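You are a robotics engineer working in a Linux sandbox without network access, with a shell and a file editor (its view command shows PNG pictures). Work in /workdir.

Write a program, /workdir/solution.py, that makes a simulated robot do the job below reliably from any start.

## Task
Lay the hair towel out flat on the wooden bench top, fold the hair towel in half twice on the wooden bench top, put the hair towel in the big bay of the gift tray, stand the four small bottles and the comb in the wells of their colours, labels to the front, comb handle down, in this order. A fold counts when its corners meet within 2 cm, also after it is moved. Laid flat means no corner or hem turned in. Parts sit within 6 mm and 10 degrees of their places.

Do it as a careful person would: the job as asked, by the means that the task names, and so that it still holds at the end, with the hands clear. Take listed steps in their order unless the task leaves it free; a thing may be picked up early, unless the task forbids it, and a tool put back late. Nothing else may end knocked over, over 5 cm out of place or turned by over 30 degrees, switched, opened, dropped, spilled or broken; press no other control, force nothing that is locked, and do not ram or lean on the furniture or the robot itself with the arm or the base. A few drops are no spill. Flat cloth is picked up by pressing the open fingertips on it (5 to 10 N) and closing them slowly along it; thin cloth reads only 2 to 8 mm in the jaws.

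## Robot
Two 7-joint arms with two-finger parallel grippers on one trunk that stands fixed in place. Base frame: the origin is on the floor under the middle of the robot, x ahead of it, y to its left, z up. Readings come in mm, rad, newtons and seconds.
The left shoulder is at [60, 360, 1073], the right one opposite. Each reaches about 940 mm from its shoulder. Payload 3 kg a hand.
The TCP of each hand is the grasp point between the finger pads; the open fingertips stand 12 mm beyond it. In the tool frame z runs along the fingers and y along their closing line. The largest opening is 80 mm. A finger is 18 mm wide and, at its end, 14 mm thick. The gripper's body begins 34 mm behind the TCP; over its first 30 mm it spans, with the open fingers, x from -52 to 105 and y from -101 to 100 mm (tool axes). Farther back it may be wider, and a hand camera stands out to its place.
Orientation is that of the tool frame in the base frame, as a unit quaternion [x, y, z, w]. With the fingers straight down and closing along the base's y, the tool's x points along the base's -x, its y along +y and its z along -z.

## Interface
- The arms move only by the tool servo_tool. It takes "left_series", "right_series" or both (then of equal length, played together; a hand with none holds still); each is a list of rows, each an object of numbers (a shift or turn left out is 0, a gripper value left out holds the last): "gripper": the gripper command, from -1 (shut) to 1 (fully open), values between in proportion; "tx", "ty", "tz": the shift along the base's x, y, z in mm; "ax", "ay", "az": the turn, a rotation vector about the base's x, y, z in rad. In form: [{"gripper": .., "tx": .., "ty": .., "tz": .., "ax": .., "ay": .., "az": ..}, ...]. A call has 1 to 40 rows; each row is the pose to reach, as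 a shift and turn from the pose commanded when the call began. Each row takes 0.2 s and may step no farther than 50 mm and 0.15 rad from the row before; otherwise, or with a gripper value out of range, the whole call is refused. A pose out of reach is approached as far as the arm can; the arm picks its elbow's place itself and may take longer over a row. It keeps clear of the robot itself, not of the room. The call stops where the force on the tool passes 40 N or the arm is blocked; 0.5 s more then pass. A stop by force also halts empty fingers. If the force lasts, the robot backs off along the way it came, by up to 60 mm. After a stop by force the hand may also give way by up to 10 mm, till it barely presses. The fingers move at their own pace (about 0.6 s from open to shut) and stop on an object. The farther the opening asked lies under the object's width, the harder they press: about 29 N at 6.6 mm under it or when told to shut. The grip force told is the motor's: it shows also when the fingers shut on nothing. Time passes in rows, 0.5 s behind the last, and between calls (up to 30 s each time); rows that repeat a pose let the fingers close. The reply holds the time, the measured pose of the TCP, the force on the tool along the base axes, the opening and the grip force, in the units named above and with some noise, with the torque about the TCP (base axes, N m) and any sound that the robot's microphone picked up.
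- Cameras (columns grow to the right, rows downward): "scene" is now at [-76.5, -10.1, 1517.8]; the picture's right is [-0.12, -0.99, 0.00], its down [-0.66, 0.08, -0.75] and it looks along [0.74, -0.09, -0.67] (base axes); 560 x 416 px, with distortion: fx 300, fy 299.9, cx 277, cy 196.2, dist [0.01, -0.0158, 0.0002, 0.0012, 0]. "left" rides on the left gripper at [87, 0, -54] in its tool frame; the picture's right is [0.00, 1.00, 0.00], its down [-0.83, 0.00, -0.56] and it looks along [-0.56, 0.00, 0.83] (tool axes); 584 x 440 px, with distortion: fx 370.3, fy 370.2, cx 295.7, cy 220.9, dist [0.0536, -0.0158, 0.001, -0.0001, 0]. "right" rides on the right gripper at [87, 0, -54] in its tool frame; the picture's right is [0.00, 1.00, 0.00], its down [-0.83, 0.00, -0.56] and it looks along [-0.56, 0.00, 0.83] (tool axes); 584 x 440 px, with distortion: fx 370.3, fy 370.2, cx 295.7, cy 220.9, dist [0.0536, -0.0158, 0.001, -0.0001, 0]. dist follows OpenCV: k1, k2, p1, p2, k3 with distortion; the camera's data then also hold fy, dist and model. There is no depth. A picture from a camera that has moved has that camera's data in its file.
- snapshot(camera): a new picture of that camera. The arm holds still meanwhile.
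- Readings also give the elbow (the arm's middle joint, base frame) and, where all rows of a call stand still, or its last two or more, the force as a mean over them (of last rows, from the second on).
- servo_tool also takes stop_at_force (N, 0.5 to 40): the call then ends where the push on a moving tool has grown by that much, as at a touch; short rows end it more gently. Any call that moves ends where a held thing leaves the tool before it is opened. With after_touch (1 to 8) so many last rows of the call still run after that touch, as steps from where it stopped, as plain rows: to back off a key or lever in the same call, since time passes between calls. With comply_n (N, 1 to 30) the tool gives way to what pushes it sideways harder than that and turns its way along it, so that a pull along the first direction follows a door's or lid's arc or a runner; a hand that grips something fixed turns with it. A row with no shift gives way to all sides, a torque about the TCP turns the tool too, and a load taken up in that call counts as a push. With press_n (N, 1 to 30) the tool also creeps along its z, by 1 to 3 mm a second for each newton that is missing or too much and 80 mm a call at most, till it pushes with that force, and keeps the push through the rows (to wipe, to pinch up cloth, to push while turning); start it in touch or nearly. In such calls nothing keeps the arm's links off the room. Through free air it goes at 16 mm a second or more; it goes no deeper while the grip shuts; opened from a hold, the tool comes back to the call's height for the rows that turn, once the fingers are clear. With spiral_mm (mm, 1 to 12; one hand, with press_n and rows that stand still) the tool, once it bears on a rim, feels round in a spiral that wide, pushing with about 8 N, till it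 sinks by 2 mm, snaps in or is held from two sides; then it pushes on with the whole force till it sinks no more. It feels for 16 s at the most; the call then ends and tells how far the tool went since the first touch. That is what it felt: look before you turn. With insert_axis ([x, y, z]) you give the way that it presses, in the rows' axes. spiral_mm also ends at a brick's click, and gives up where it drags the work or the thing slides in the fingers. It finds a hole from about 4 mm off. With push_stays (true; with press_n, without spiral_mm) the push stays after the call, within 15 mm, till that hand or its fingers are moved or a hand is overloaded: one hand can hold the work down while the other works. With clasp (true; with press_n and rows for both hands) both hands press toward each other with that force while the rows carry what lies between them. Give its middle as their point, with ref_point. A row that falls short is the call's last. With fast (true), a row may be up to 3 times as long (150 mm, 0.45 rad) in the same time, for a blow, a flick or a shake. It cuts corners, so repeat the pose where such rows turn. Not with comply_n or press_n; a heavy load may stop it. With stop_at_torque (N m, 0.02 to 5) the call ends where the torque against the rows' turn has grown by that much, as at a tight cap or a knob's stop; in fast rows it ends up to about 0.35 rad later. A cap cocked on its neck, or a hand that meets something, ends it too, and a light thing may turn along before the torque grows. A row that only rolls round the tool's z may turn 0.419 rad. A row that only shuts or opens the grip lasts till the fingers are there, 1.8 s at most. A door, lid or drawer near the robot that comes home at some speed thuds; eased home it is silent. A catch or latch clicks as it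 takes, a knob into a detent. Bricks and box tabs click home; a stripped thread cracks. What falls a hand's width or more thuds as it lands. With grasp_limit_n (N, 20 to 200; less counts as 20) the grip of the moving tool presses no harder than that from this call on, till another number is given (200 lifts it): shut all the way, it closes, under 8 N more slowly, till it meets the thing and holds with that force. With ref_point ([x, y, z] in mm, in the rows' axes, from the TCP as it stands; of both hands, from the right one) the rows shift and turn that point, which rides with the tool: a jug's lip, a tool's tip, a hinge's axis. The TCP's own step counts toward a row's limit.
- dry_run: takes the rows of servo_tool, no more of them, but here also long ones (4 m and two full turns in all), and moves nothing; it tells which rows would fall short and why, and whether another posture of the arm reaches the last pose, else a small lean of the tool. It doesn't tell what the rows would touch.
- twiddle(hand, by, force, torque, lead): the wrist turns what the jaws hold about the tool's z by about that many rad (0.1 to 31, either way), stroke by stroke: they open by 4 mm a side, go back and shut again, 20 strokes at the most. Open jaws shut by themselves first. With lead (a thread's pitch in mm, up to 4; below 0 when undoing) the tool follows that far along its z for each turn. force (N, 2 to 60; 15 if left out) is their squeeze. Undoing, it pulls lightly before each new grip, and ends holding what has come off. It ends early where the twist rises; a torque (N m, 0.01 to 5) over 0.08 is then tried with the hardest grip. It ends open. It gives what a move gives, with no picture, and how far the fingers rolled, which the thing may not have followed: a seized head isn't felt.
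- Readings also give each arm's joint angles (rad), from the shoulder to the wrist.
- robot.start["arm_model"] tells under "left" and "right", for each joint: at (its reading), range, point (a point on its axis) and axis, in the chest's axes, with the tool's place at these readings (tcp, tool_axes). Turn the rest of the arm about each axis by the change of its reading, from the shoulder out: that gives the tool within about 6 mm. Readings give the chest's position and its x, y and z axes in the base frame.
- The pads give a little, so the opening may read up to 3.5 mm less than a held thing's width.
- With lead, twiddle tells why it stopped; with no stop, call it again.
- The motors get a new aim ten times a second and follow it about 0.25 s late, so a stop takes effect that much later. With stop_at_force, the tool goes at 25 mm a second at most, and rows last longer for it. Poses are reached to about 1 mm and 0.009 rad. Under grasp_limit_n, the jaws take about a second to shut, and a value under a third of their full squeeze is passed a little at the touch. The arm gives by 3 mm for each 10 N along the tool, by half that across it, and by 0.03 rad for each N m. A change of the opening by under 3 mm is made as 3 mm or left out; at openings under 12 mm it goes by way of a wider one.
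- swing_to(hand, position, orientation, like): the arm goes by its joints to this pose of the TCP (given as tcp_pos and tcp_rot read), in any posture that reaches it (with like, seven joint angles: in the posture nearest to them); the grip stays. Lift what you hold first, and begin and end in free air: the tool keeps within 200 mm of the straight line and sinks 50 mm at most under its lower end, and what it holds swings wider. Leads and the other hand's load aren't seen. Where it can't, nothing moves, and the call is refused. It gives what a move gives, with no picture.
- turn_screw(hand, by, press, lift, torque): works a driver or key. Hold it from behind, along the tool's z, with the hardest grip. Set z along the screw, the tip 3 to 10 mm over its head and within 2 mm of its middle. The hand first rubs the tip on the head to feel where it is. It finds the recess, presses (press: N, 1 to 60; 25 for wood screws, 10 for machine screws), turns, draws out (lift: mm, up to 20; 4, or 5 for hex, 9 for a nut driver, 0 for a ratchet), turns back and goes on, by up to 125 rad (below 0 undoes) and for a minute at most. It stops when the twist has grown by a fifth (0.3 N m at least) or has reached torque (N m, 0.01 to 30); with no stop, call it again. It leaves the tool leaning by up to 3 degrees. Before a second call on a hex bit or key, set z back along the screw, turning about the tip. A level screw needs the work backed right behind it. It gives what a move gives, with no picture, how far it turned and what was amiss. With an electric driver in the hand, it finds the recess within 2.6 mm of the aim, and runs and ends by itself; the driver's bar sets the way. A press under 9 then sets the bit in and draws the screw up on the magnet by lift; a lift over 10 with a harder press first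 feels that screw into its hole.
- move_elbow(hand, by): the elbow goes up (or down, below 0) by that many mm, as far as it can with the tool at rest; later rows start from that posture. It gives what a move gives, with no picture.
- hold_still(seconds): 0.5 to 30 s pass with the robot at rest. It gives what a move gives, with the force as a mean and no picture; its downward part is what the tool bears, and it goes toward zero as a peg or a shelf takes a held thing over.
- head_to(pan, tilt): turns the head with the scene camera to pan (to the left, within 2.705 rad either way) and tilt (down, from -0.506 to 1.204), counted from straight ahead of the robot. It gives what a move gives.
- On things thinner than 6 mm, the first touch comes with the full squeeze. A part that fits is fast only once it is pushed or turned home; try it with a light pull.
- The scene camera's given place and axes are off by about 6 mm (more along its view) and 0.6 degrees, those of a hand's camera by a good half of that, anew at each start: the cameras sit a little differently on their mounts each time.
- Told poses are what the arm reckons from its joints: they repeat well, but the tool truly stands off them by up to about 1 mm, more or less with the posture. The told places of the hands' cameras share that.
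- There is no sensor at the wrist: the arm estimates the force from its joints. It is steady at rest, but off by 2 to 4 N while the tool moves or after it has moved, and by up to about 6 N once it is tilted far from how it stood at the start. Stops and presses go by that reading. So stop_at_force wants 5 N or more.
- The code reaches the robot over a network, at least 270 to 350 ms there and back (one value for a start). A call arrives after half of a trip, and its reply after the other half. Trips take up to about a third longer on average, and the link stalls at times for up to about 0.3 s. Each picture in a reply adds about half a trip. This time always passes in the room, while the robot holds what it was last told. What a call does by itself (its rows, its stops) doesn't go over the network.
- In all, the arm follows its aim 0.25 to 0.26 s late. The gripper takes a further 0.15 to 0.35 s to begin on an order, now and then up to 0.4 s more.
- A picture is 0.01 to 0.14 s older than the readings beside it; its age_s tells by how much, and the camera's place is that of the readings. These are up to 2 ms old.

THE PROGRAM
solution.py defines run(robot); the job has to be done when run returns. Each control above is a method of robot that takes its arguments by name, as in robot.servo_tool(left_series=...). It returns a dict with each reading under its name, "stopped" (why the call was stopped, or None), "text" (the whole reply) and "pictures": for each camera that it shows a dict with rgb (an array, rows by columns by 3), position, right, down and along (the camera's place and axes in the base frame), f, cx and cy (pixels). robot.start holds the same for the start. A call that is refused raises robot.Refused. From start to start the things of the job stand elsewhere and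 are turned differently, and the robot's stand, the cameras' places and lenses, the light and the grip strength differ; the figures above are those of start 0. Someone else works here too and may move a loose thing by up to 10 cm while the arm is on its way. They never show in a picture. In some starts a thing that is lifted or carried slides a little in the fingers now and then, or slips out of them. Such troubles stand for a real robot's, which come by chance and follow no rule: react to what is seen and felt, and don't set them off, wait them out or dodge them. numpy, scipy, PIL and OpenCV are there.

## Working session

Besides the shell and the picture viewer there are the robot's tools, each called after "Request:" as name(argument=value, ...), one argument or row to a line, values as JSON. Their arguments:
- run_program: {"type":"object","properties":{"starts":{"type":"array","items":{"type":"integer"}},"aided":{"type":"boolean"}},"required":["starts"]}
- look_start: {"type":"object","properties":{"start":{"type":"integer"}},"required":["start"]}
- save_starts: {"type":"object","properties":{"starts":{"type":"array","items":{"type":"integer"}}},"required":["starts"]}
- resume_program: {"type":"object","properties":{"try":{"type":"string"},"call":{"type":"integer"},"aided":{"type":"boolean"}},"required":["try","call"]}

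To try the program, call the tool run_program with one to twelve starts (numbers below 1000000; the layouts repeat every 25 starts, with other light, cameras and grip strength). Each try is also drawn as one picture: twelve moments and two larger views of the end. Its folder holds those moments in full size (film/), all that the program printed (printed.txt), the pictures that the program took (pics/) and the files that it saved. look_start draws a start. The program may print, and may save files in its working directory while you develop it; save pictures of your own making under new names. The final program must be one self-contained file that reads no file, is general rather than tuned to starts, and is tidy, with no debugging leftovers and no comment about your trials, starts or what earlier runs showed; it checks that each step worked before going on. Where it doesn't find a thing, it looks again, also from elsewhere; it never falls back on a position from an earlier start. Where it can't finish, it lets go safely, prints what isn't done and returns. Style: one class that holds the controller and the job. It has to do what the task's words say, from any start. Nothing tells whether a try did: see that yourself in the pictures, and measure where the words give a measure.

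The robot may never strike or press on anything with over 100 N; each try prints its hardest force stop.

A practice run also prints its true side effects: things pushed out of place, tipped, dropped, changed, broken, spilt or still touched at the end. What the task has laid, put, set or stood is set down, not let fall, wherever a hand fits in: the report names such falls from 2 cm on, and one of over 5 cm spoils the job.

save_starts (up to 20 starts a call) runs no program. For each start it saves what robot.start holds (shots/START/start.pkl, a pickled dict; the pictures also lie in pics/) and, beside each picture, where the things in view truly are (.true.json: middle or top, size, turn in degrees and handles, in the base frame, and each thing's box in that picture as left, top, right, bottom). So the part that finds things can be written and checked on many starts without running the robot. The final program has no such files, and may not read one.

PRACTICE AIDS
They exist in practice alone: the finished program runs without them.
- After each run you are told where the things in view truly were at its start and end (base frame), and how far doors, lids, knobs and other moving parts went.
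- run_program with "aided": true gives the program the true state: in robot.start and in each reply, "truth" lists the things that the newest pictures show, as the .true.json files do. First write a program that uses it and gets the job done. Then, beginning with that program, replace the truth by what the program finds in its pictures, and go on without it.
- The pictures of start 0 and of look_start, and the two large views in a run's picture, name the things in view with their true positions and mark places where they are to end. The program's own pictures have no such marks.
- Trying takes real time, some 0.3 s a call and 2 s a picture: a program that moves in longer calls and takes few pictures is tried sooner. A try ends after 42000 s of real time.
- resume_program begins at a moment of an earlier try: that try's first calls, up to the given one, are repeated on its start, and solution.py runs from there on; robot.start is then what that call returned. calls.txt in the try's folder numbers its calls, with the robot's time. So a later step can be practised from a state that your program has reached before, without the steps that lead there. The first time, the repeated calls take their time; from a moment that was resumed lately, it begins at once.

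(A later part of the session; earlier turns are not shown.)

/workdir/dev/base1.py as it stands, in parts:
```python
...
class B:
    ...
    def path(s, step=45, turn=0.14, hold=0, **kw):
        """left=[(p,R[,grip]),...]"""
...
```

View /tmp/end_montage_0.png

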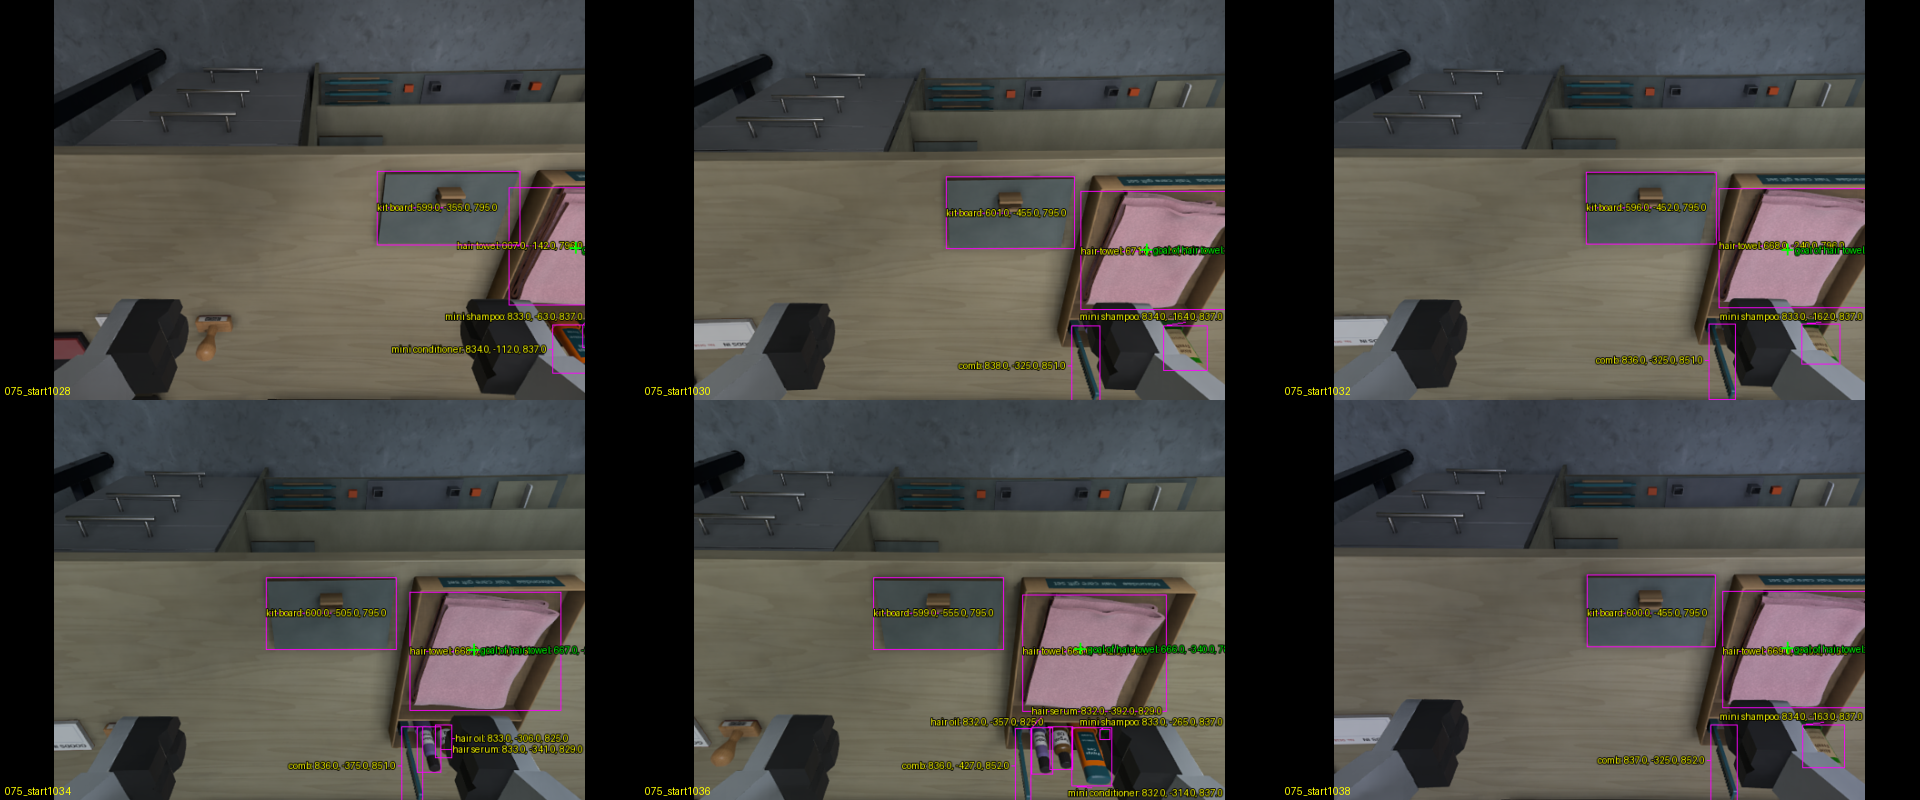

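View /tmp/end_montage_1.png

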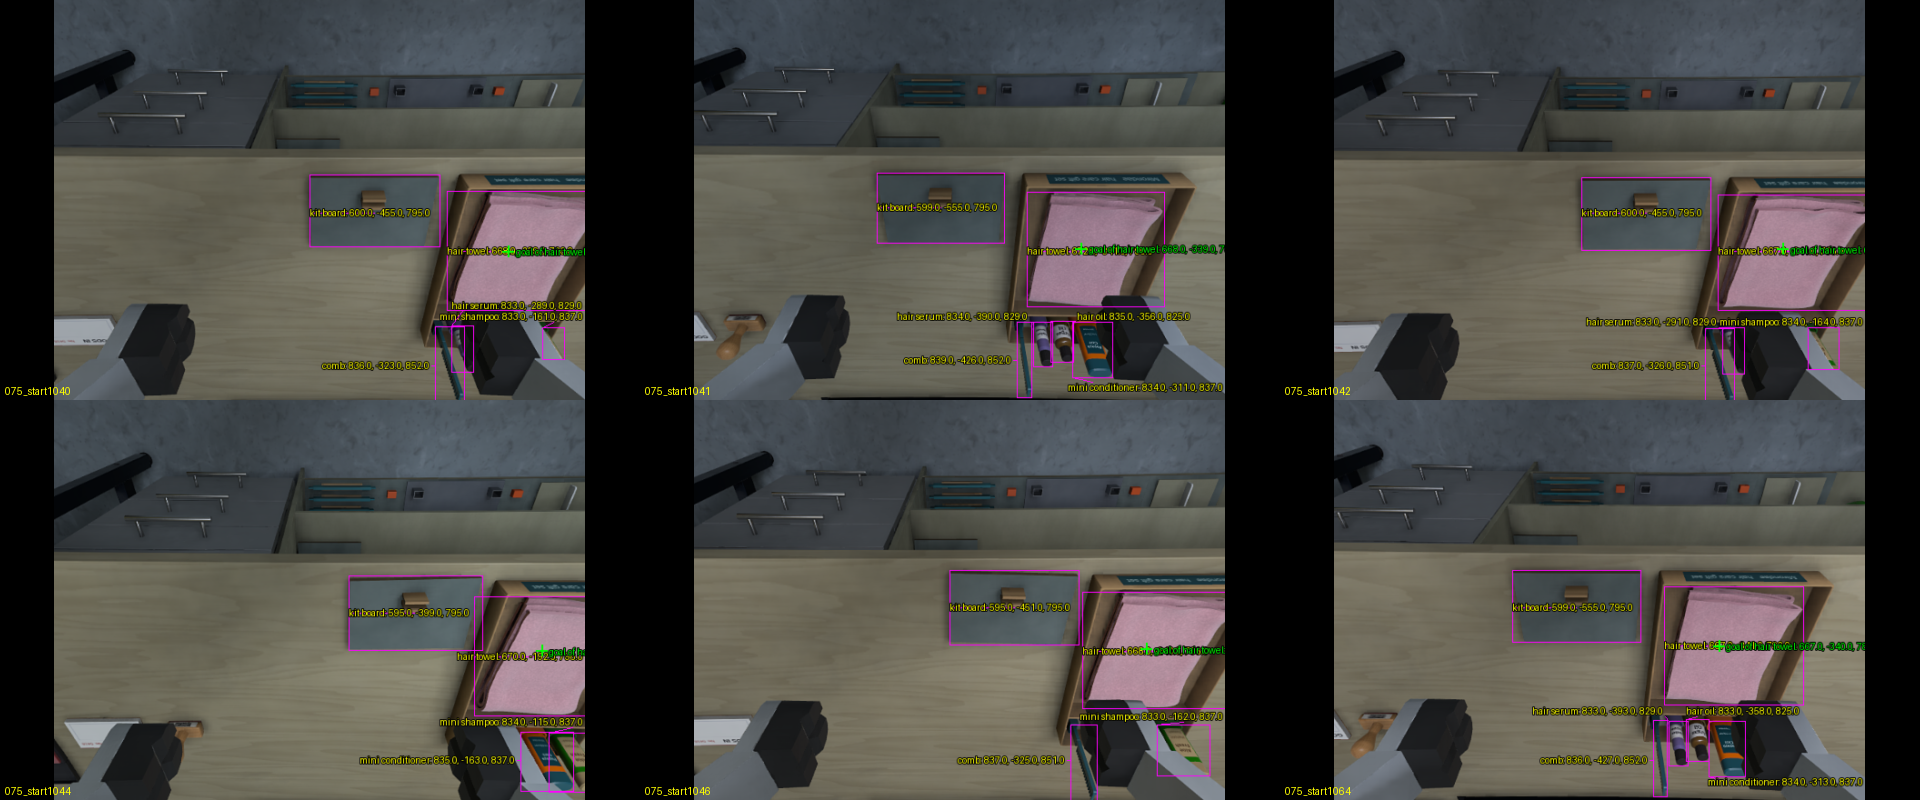

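```bash
cd /workdir && for d in runs/075_start*; do echo $d $(ls $d/pics | grep png | tail -5 | tr '\n' ' '); done; tail -25 runs/075_start1034/printed.txt
```

```text
runs/075_start1028 728_right.png 730_right.png 732_right.png 734_right.png 736_right.png
runs/075_start1030 489_right.png 492_right.png 494_right.png 496_right.png 498_right.png
runs/075_start1032 582_right.png 584_right.png 587_right.png 589_right.png 591_right.png
runs/075_start1034 493_right.png 495_right.png 497_right.png 499_right.png 501_right.png
runs/075_start1036 347_right.png 349_right.png 351_right.png 353_right.png 355_right.png
runs/075_start1038 351_right.png 353_right.png 355_right.png 357_right.png 359_right.png
runs/075_start1040 459_right.png 461_right.png 463_right.png 465_right.png 468_right.png
runs/075_start1041 449_right.png 451_right.png 453_right.png 455_right.png 457_right.png
runs/075_start1042 349_right.png 351_right.png 353_right.png 355_right.png 357_right.png
runs/075_start1044 967_left.png 968_right.png 984_left.png 986_left.png 987_right.png
runs/075_start1046 410_right.png 412_right.png 414_right.png 417_right.png 419_right.png
runs/075_start1064 406_right.png 408_right.png 410_right.png 412_right.png 414_right.png
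Folding the towel: the corners do not meet.
Done.
```

View /workdir/runs/075_start1034/film.png

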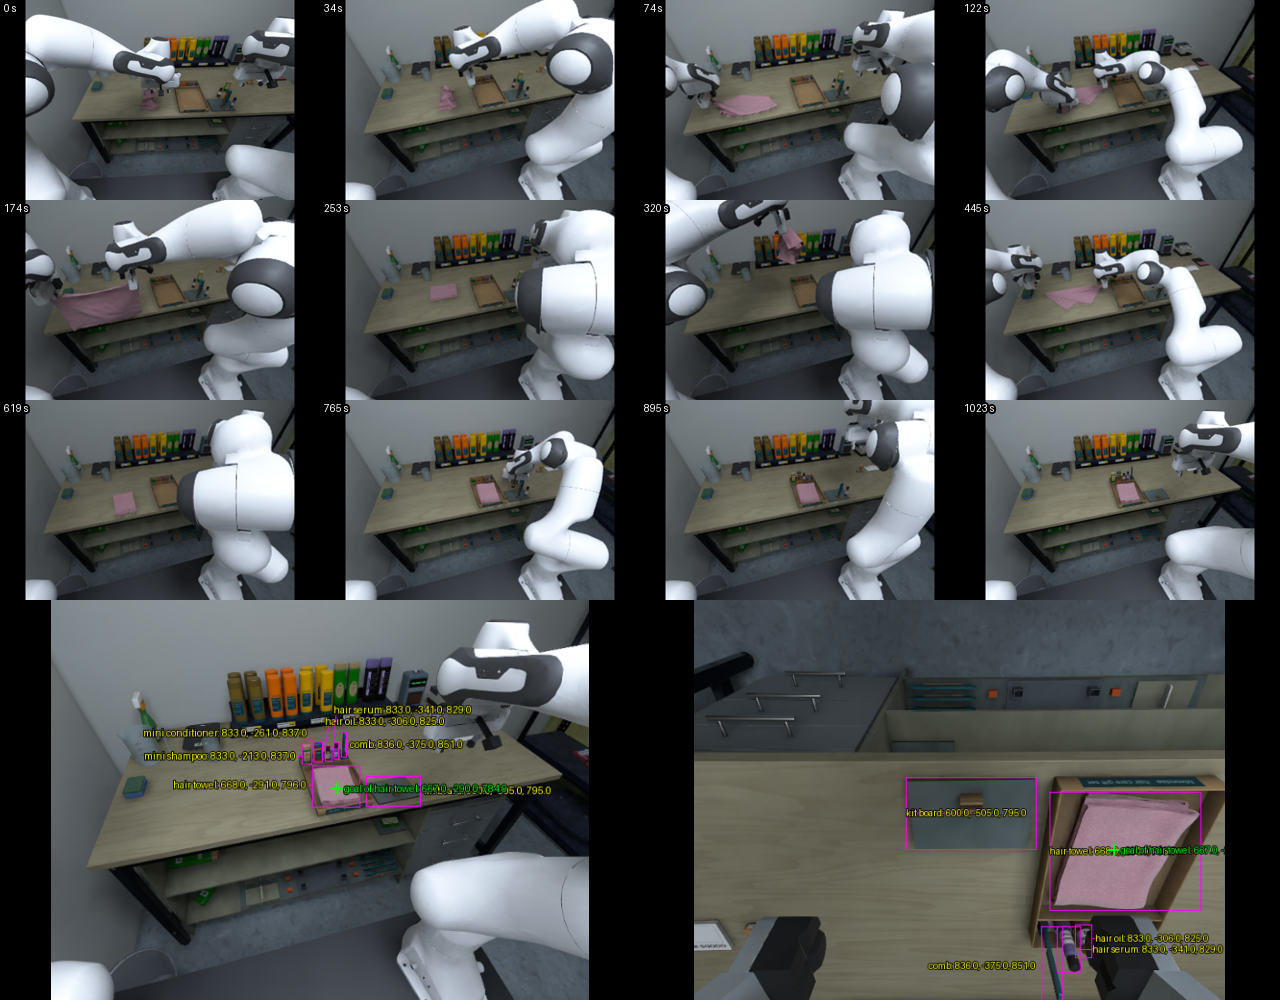

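```bash
cd /workdir && python3 -c "
from PIL import Image, ImageDraw
import glob,os
ds=sorted(glob.glob('runs/075_start*'))
M=Image.new('RGB',(584*4,440*3))
for i,d in enumerate(ds):
    fs=sorted(glob.glob(d+'/pics/*_right.png'),key=lambda f:int(os.path.basename(f).split('_')[0]))
    im=Image.open(fs[-1]).convert('RGB')
    ImageDraw.Draw(im).text((5,425),d.split('/')[1],fill=(255,255,0))
    M.paste(im,((i%4)*584,(i//4)*440))
M.save('/tmp/last_pics.png')
"
```

```text
(no output)
```

View /tmp/last_pics.png

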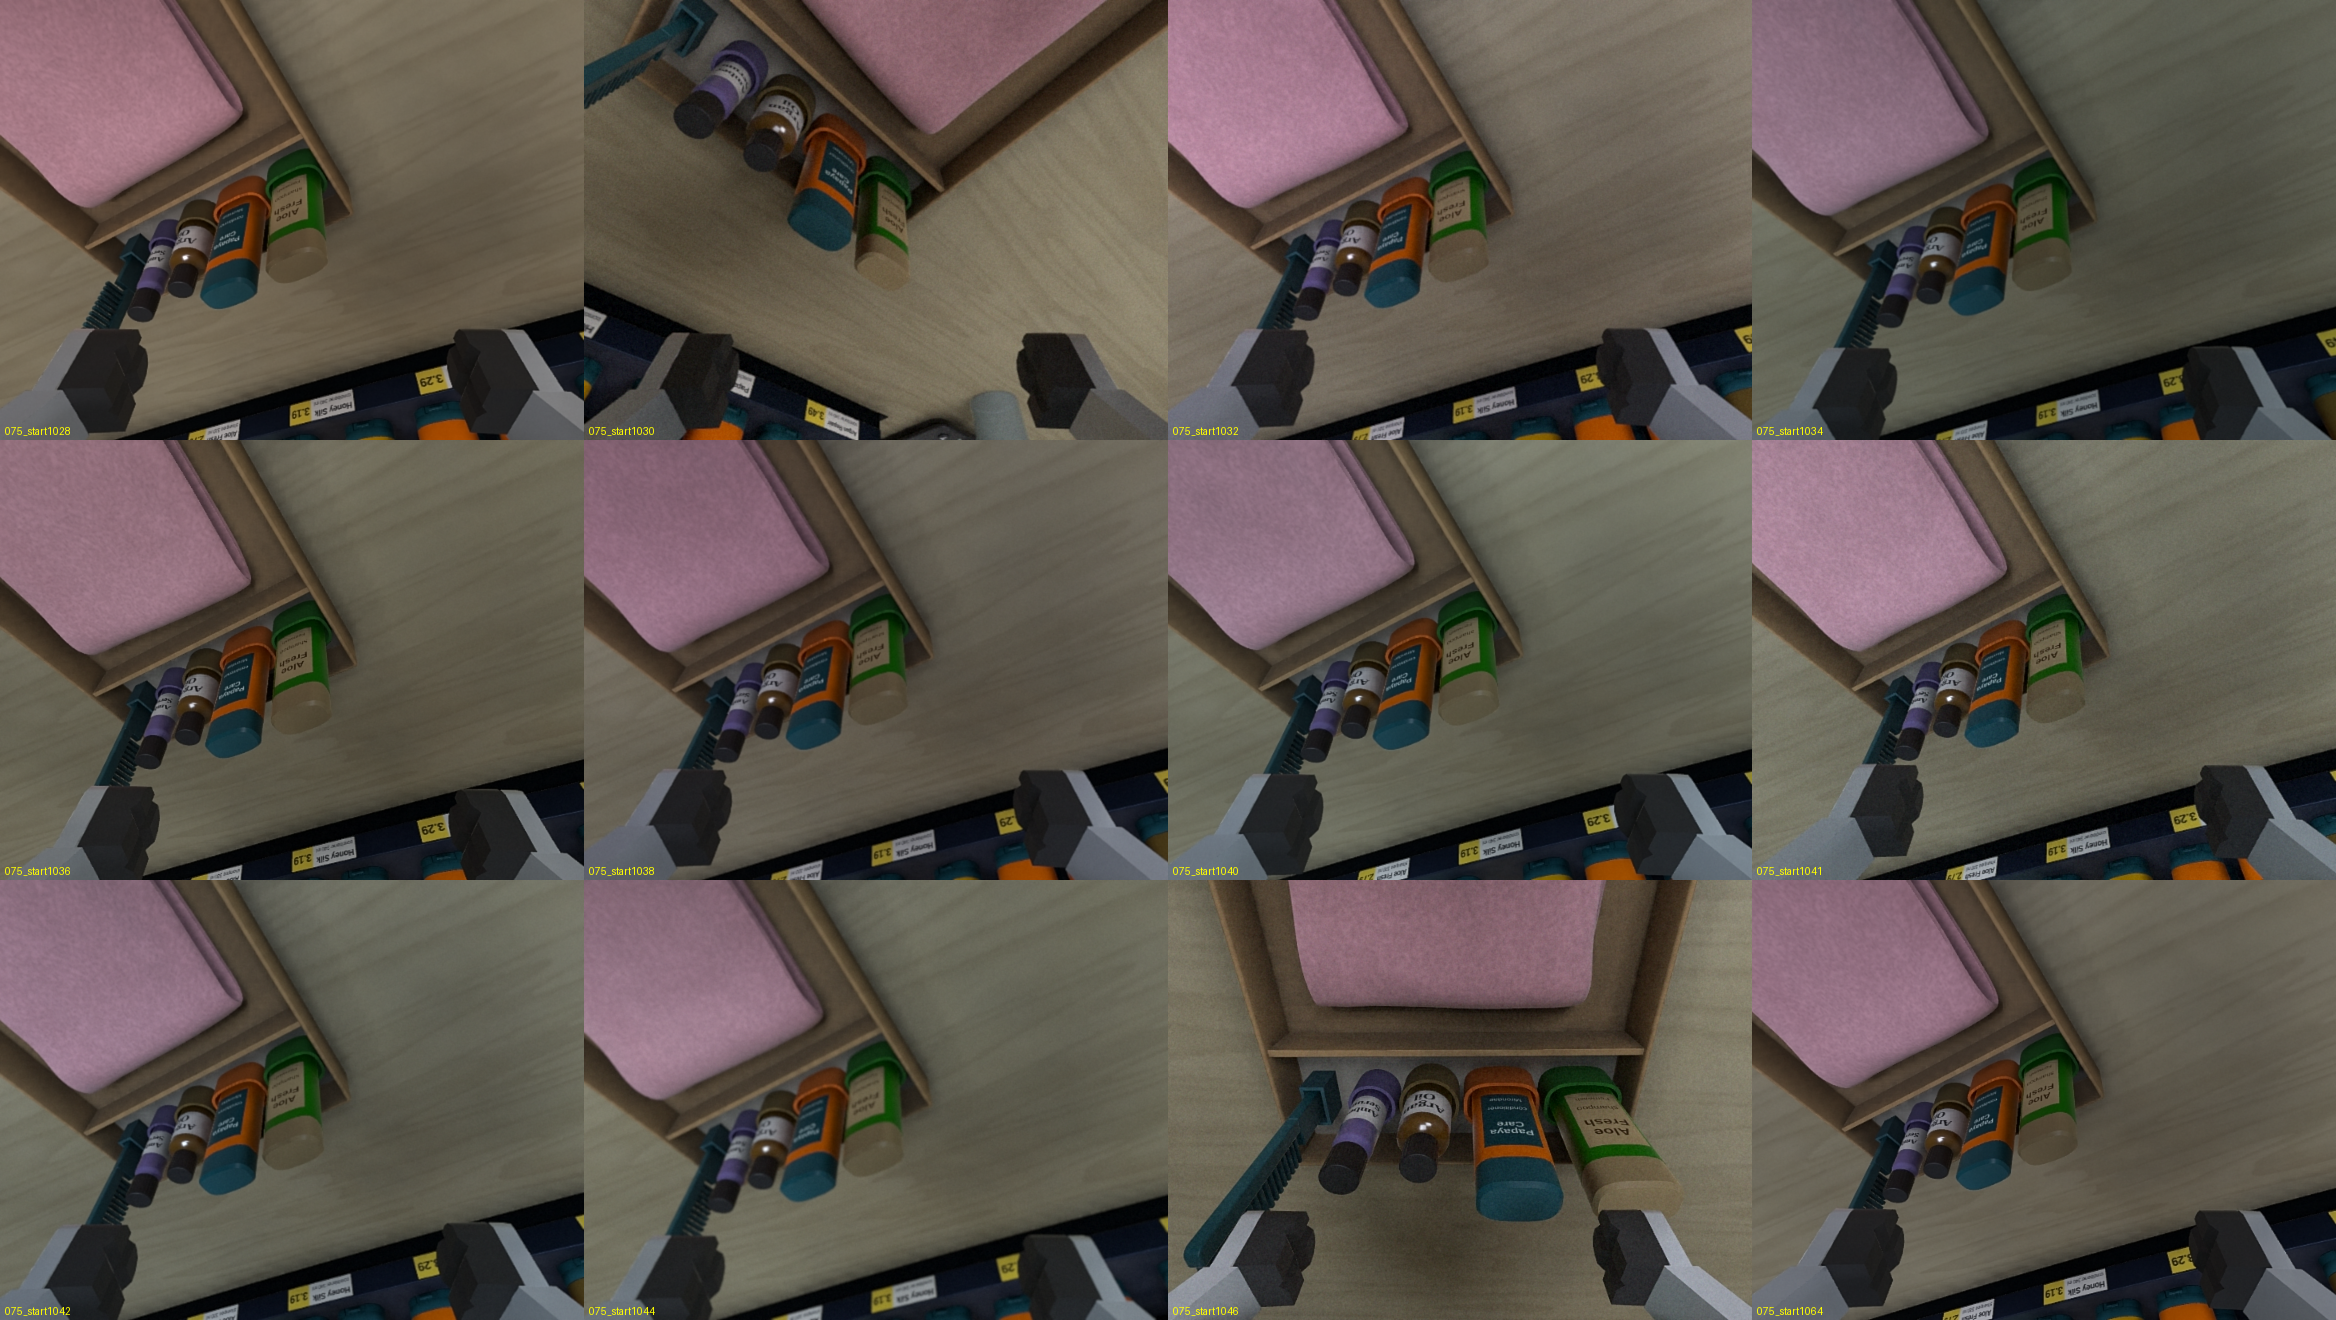

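```bash
cd /workdir && python3 -m py_compile solution.py && echo compiles; grep -nE "open\(|imwrite|imread|pickle|truth|np\.load|np\.save|DEBUG|TODO|trial|start [0-9]" solution.py; grep -nE "^(class|def|import|from) " solution.py; for d in runs/075_start*; do echo "== $d"; sort $d/printed.txt | uniq -c; done
```

```text
compiles
7:from collections import namedtuple
8:from functools import lru_cache
9:from itertools import combinations, permutations, product
11:import cv2
12:import numpy as np
13:from scipy.ndimage import (black_tophat, gaussian_filter, gaussian_filter1d, map_coordinates, maximum_filter,
15:from scipy.optimize import least_squares
16:from scipy.spatial.transform import Rotation
94:def vec(*values):
98:def norm(v):
102:def unit(v):
106:def heading(v):
110:def direction(angle):
114:def right_of(v):
118:def wrap(angle, middle=0., period=360.):
122:def cross(a, b):
126:def turn(axis, angle):
130:def tool_axes(yaw, tilt):
135:def yaw_and_tilt(hand, axes):
143:def stretch(hand, at, axes):
150:def in_reach(hand, at, axes):
154:def least_tilt(hand, at, yaw, along=None, most=45):
167:def project(picture, points):
181:def at_height(xy, z):
186:def sample(picture, image, points, outside=0.):
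192:def colours(picture, blur=0.8):
199:def colour_cast(picture, low, high):
208:def pinkness(picture):
213:def towel_outline(picture, low, high, z=BENCH + 3):
235:def area(ring):
239:def towel_corners(picture, ring):
272:def hem_clarity(picture, start, end):
285:def bare_hem(ring, right, left):
295:def box_round(ring, along):
302:def fold_error(picture, ring, packet, z):
323:def point_towards(ring, away, near=None):
337:def mount_error(picture, tcp, axes, gap):
364:def remounted(picture, error):
373:def standing(at, yaw):
377:def upright(pose):
381:def placed(pose, points):
385:def nudged(pose, change):
390:def oval(depth, width, squareness):
396:def dashes(ring, step):
404:def tray_edges():
414:def item_edges(item, eye, flanks=True):
430:def sunk(item):
435:def in_view(picture, pixels):
442:def edge_fit(views, pixels_of, doubt, reach):
474:def fit_item(item, pose, pictures, doubt, flanks=True):
484:def fit_tray(tray, pictures, mount_doubt=np.zeros(6), reaches=(10., 5., 3.)):
496:def colour_map(picture, colour):
509:def likeness(picture, colour, points):
513:def agreement(item, pose, pictures):
534:def overspill(item, pose, pictures):
549:def print_angle(item, pose, pictures):
574:def glimpses(item, pictures, feet, along, count):
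599:def best_fit(item, poses, pictures, doubt):
609:def lookalikes(item, pose):
625:def search_item(item, pictures, low, high, levels=(10, 28)):
648:def front_edge(picture, right, left):
657:def search_tray(picture):
674:def hull(item, pose):
681:def seats(item, tray):
687:def entries(item, tray):
694:def clearance(at, axes, points, gap=None):
705:def lowest(at, axes, boxes, spread=0.):
713:def grips(item, pose):
740:def strain(ways, pose, floor):
755:def crowding(ways, pose, points):
764:def stopovers(item, pose, tray, points):
780:def plan_transfers(loose, settled, tray):
831:def drawn_in(aim):
838:def way_down(aim, height):
844:def low_way(start, end, load, gap, obstacles, ground, front):
881:class Setback(Exception):
885:class GiftPacker:
1892:def run(robot):
== runs/075_start1028
      1 Done.
      2 Folding the towel: the corners do not meet.
      1 Laying the towel out: stopped in row 12 (left hand): the held thing left the tool; the commanded pose is now the measured one.
      1 Laying the towel out: stopped in row 20 (left hand): the held thing left the tool; the commanded pose is now the measured one.
      2 Laying the towel out: the corner is out of reach.
== runs/075_start1030
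      1 Done.
      1 Standing the things in their wells: stopped in row 3 (right hand): the held thing left the tool; the commanded pose is now the measured one.
      1 Standing the things in their wells: stopped in row 5 (right hand): the held thing left the tool; the commanded pose is now the measured one.
      1 Standing the things in their wells: the comb does not go in.
== runs/075_start1032
      1 Done.
      1 Folding the towel: the corners have moved apart.
      1 Laying the towel out: the left hand has no hold on the cloth.
== runs/075_start1034
      1 Done.
      1 Folding the towel: the corners do not meet.
== runs/075_start1036
      1 Done.
== runs/075_start1038
      1 Done.
== runs/075_start1040
      1 Done.
      1 Standing the things in their wells: stopped in row 3 (right hand): the held thing left the tool; the commanded pose is now the measured one.
      2 Standing the things in their wells: the conditioner has slid in the fingers.
== runs/075_start1041
      1 Done.
      1 Standing the things in their wells: the shampoo has slid in the fingers.
== runs/075_start1042
      1 Done.
== runs/075_start1044
      1 Done.
      2 Folding the towel: the corners do not meet.
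      1 Folding the towel: the corners have moved apart.
      1 Laying the towel out: stopped in row 13 (left hand): the held thing left the tool; the commanded pose is now the measured one.
      1 Laying the towel out: stopped in row 2 (left hand): the held thing left the tool; the commanded pose is now the measured one.
      1 Laying the towel out: stopped in row 2 (right hand): the held thing left the tool; the commanded pose is now the measured one.
      1 Laying the towel out: stopped in row 9 (left hand): the held thing left the tool; the commanded pose is now the measured one.
      1 Laying the towel out: the corner is out of reach.
      1 Laying the towel out: the left hand has no hold on the cloth.
== runs/075_start1046
      1 Done.
== runs/075_start1064
      1 Done.
```

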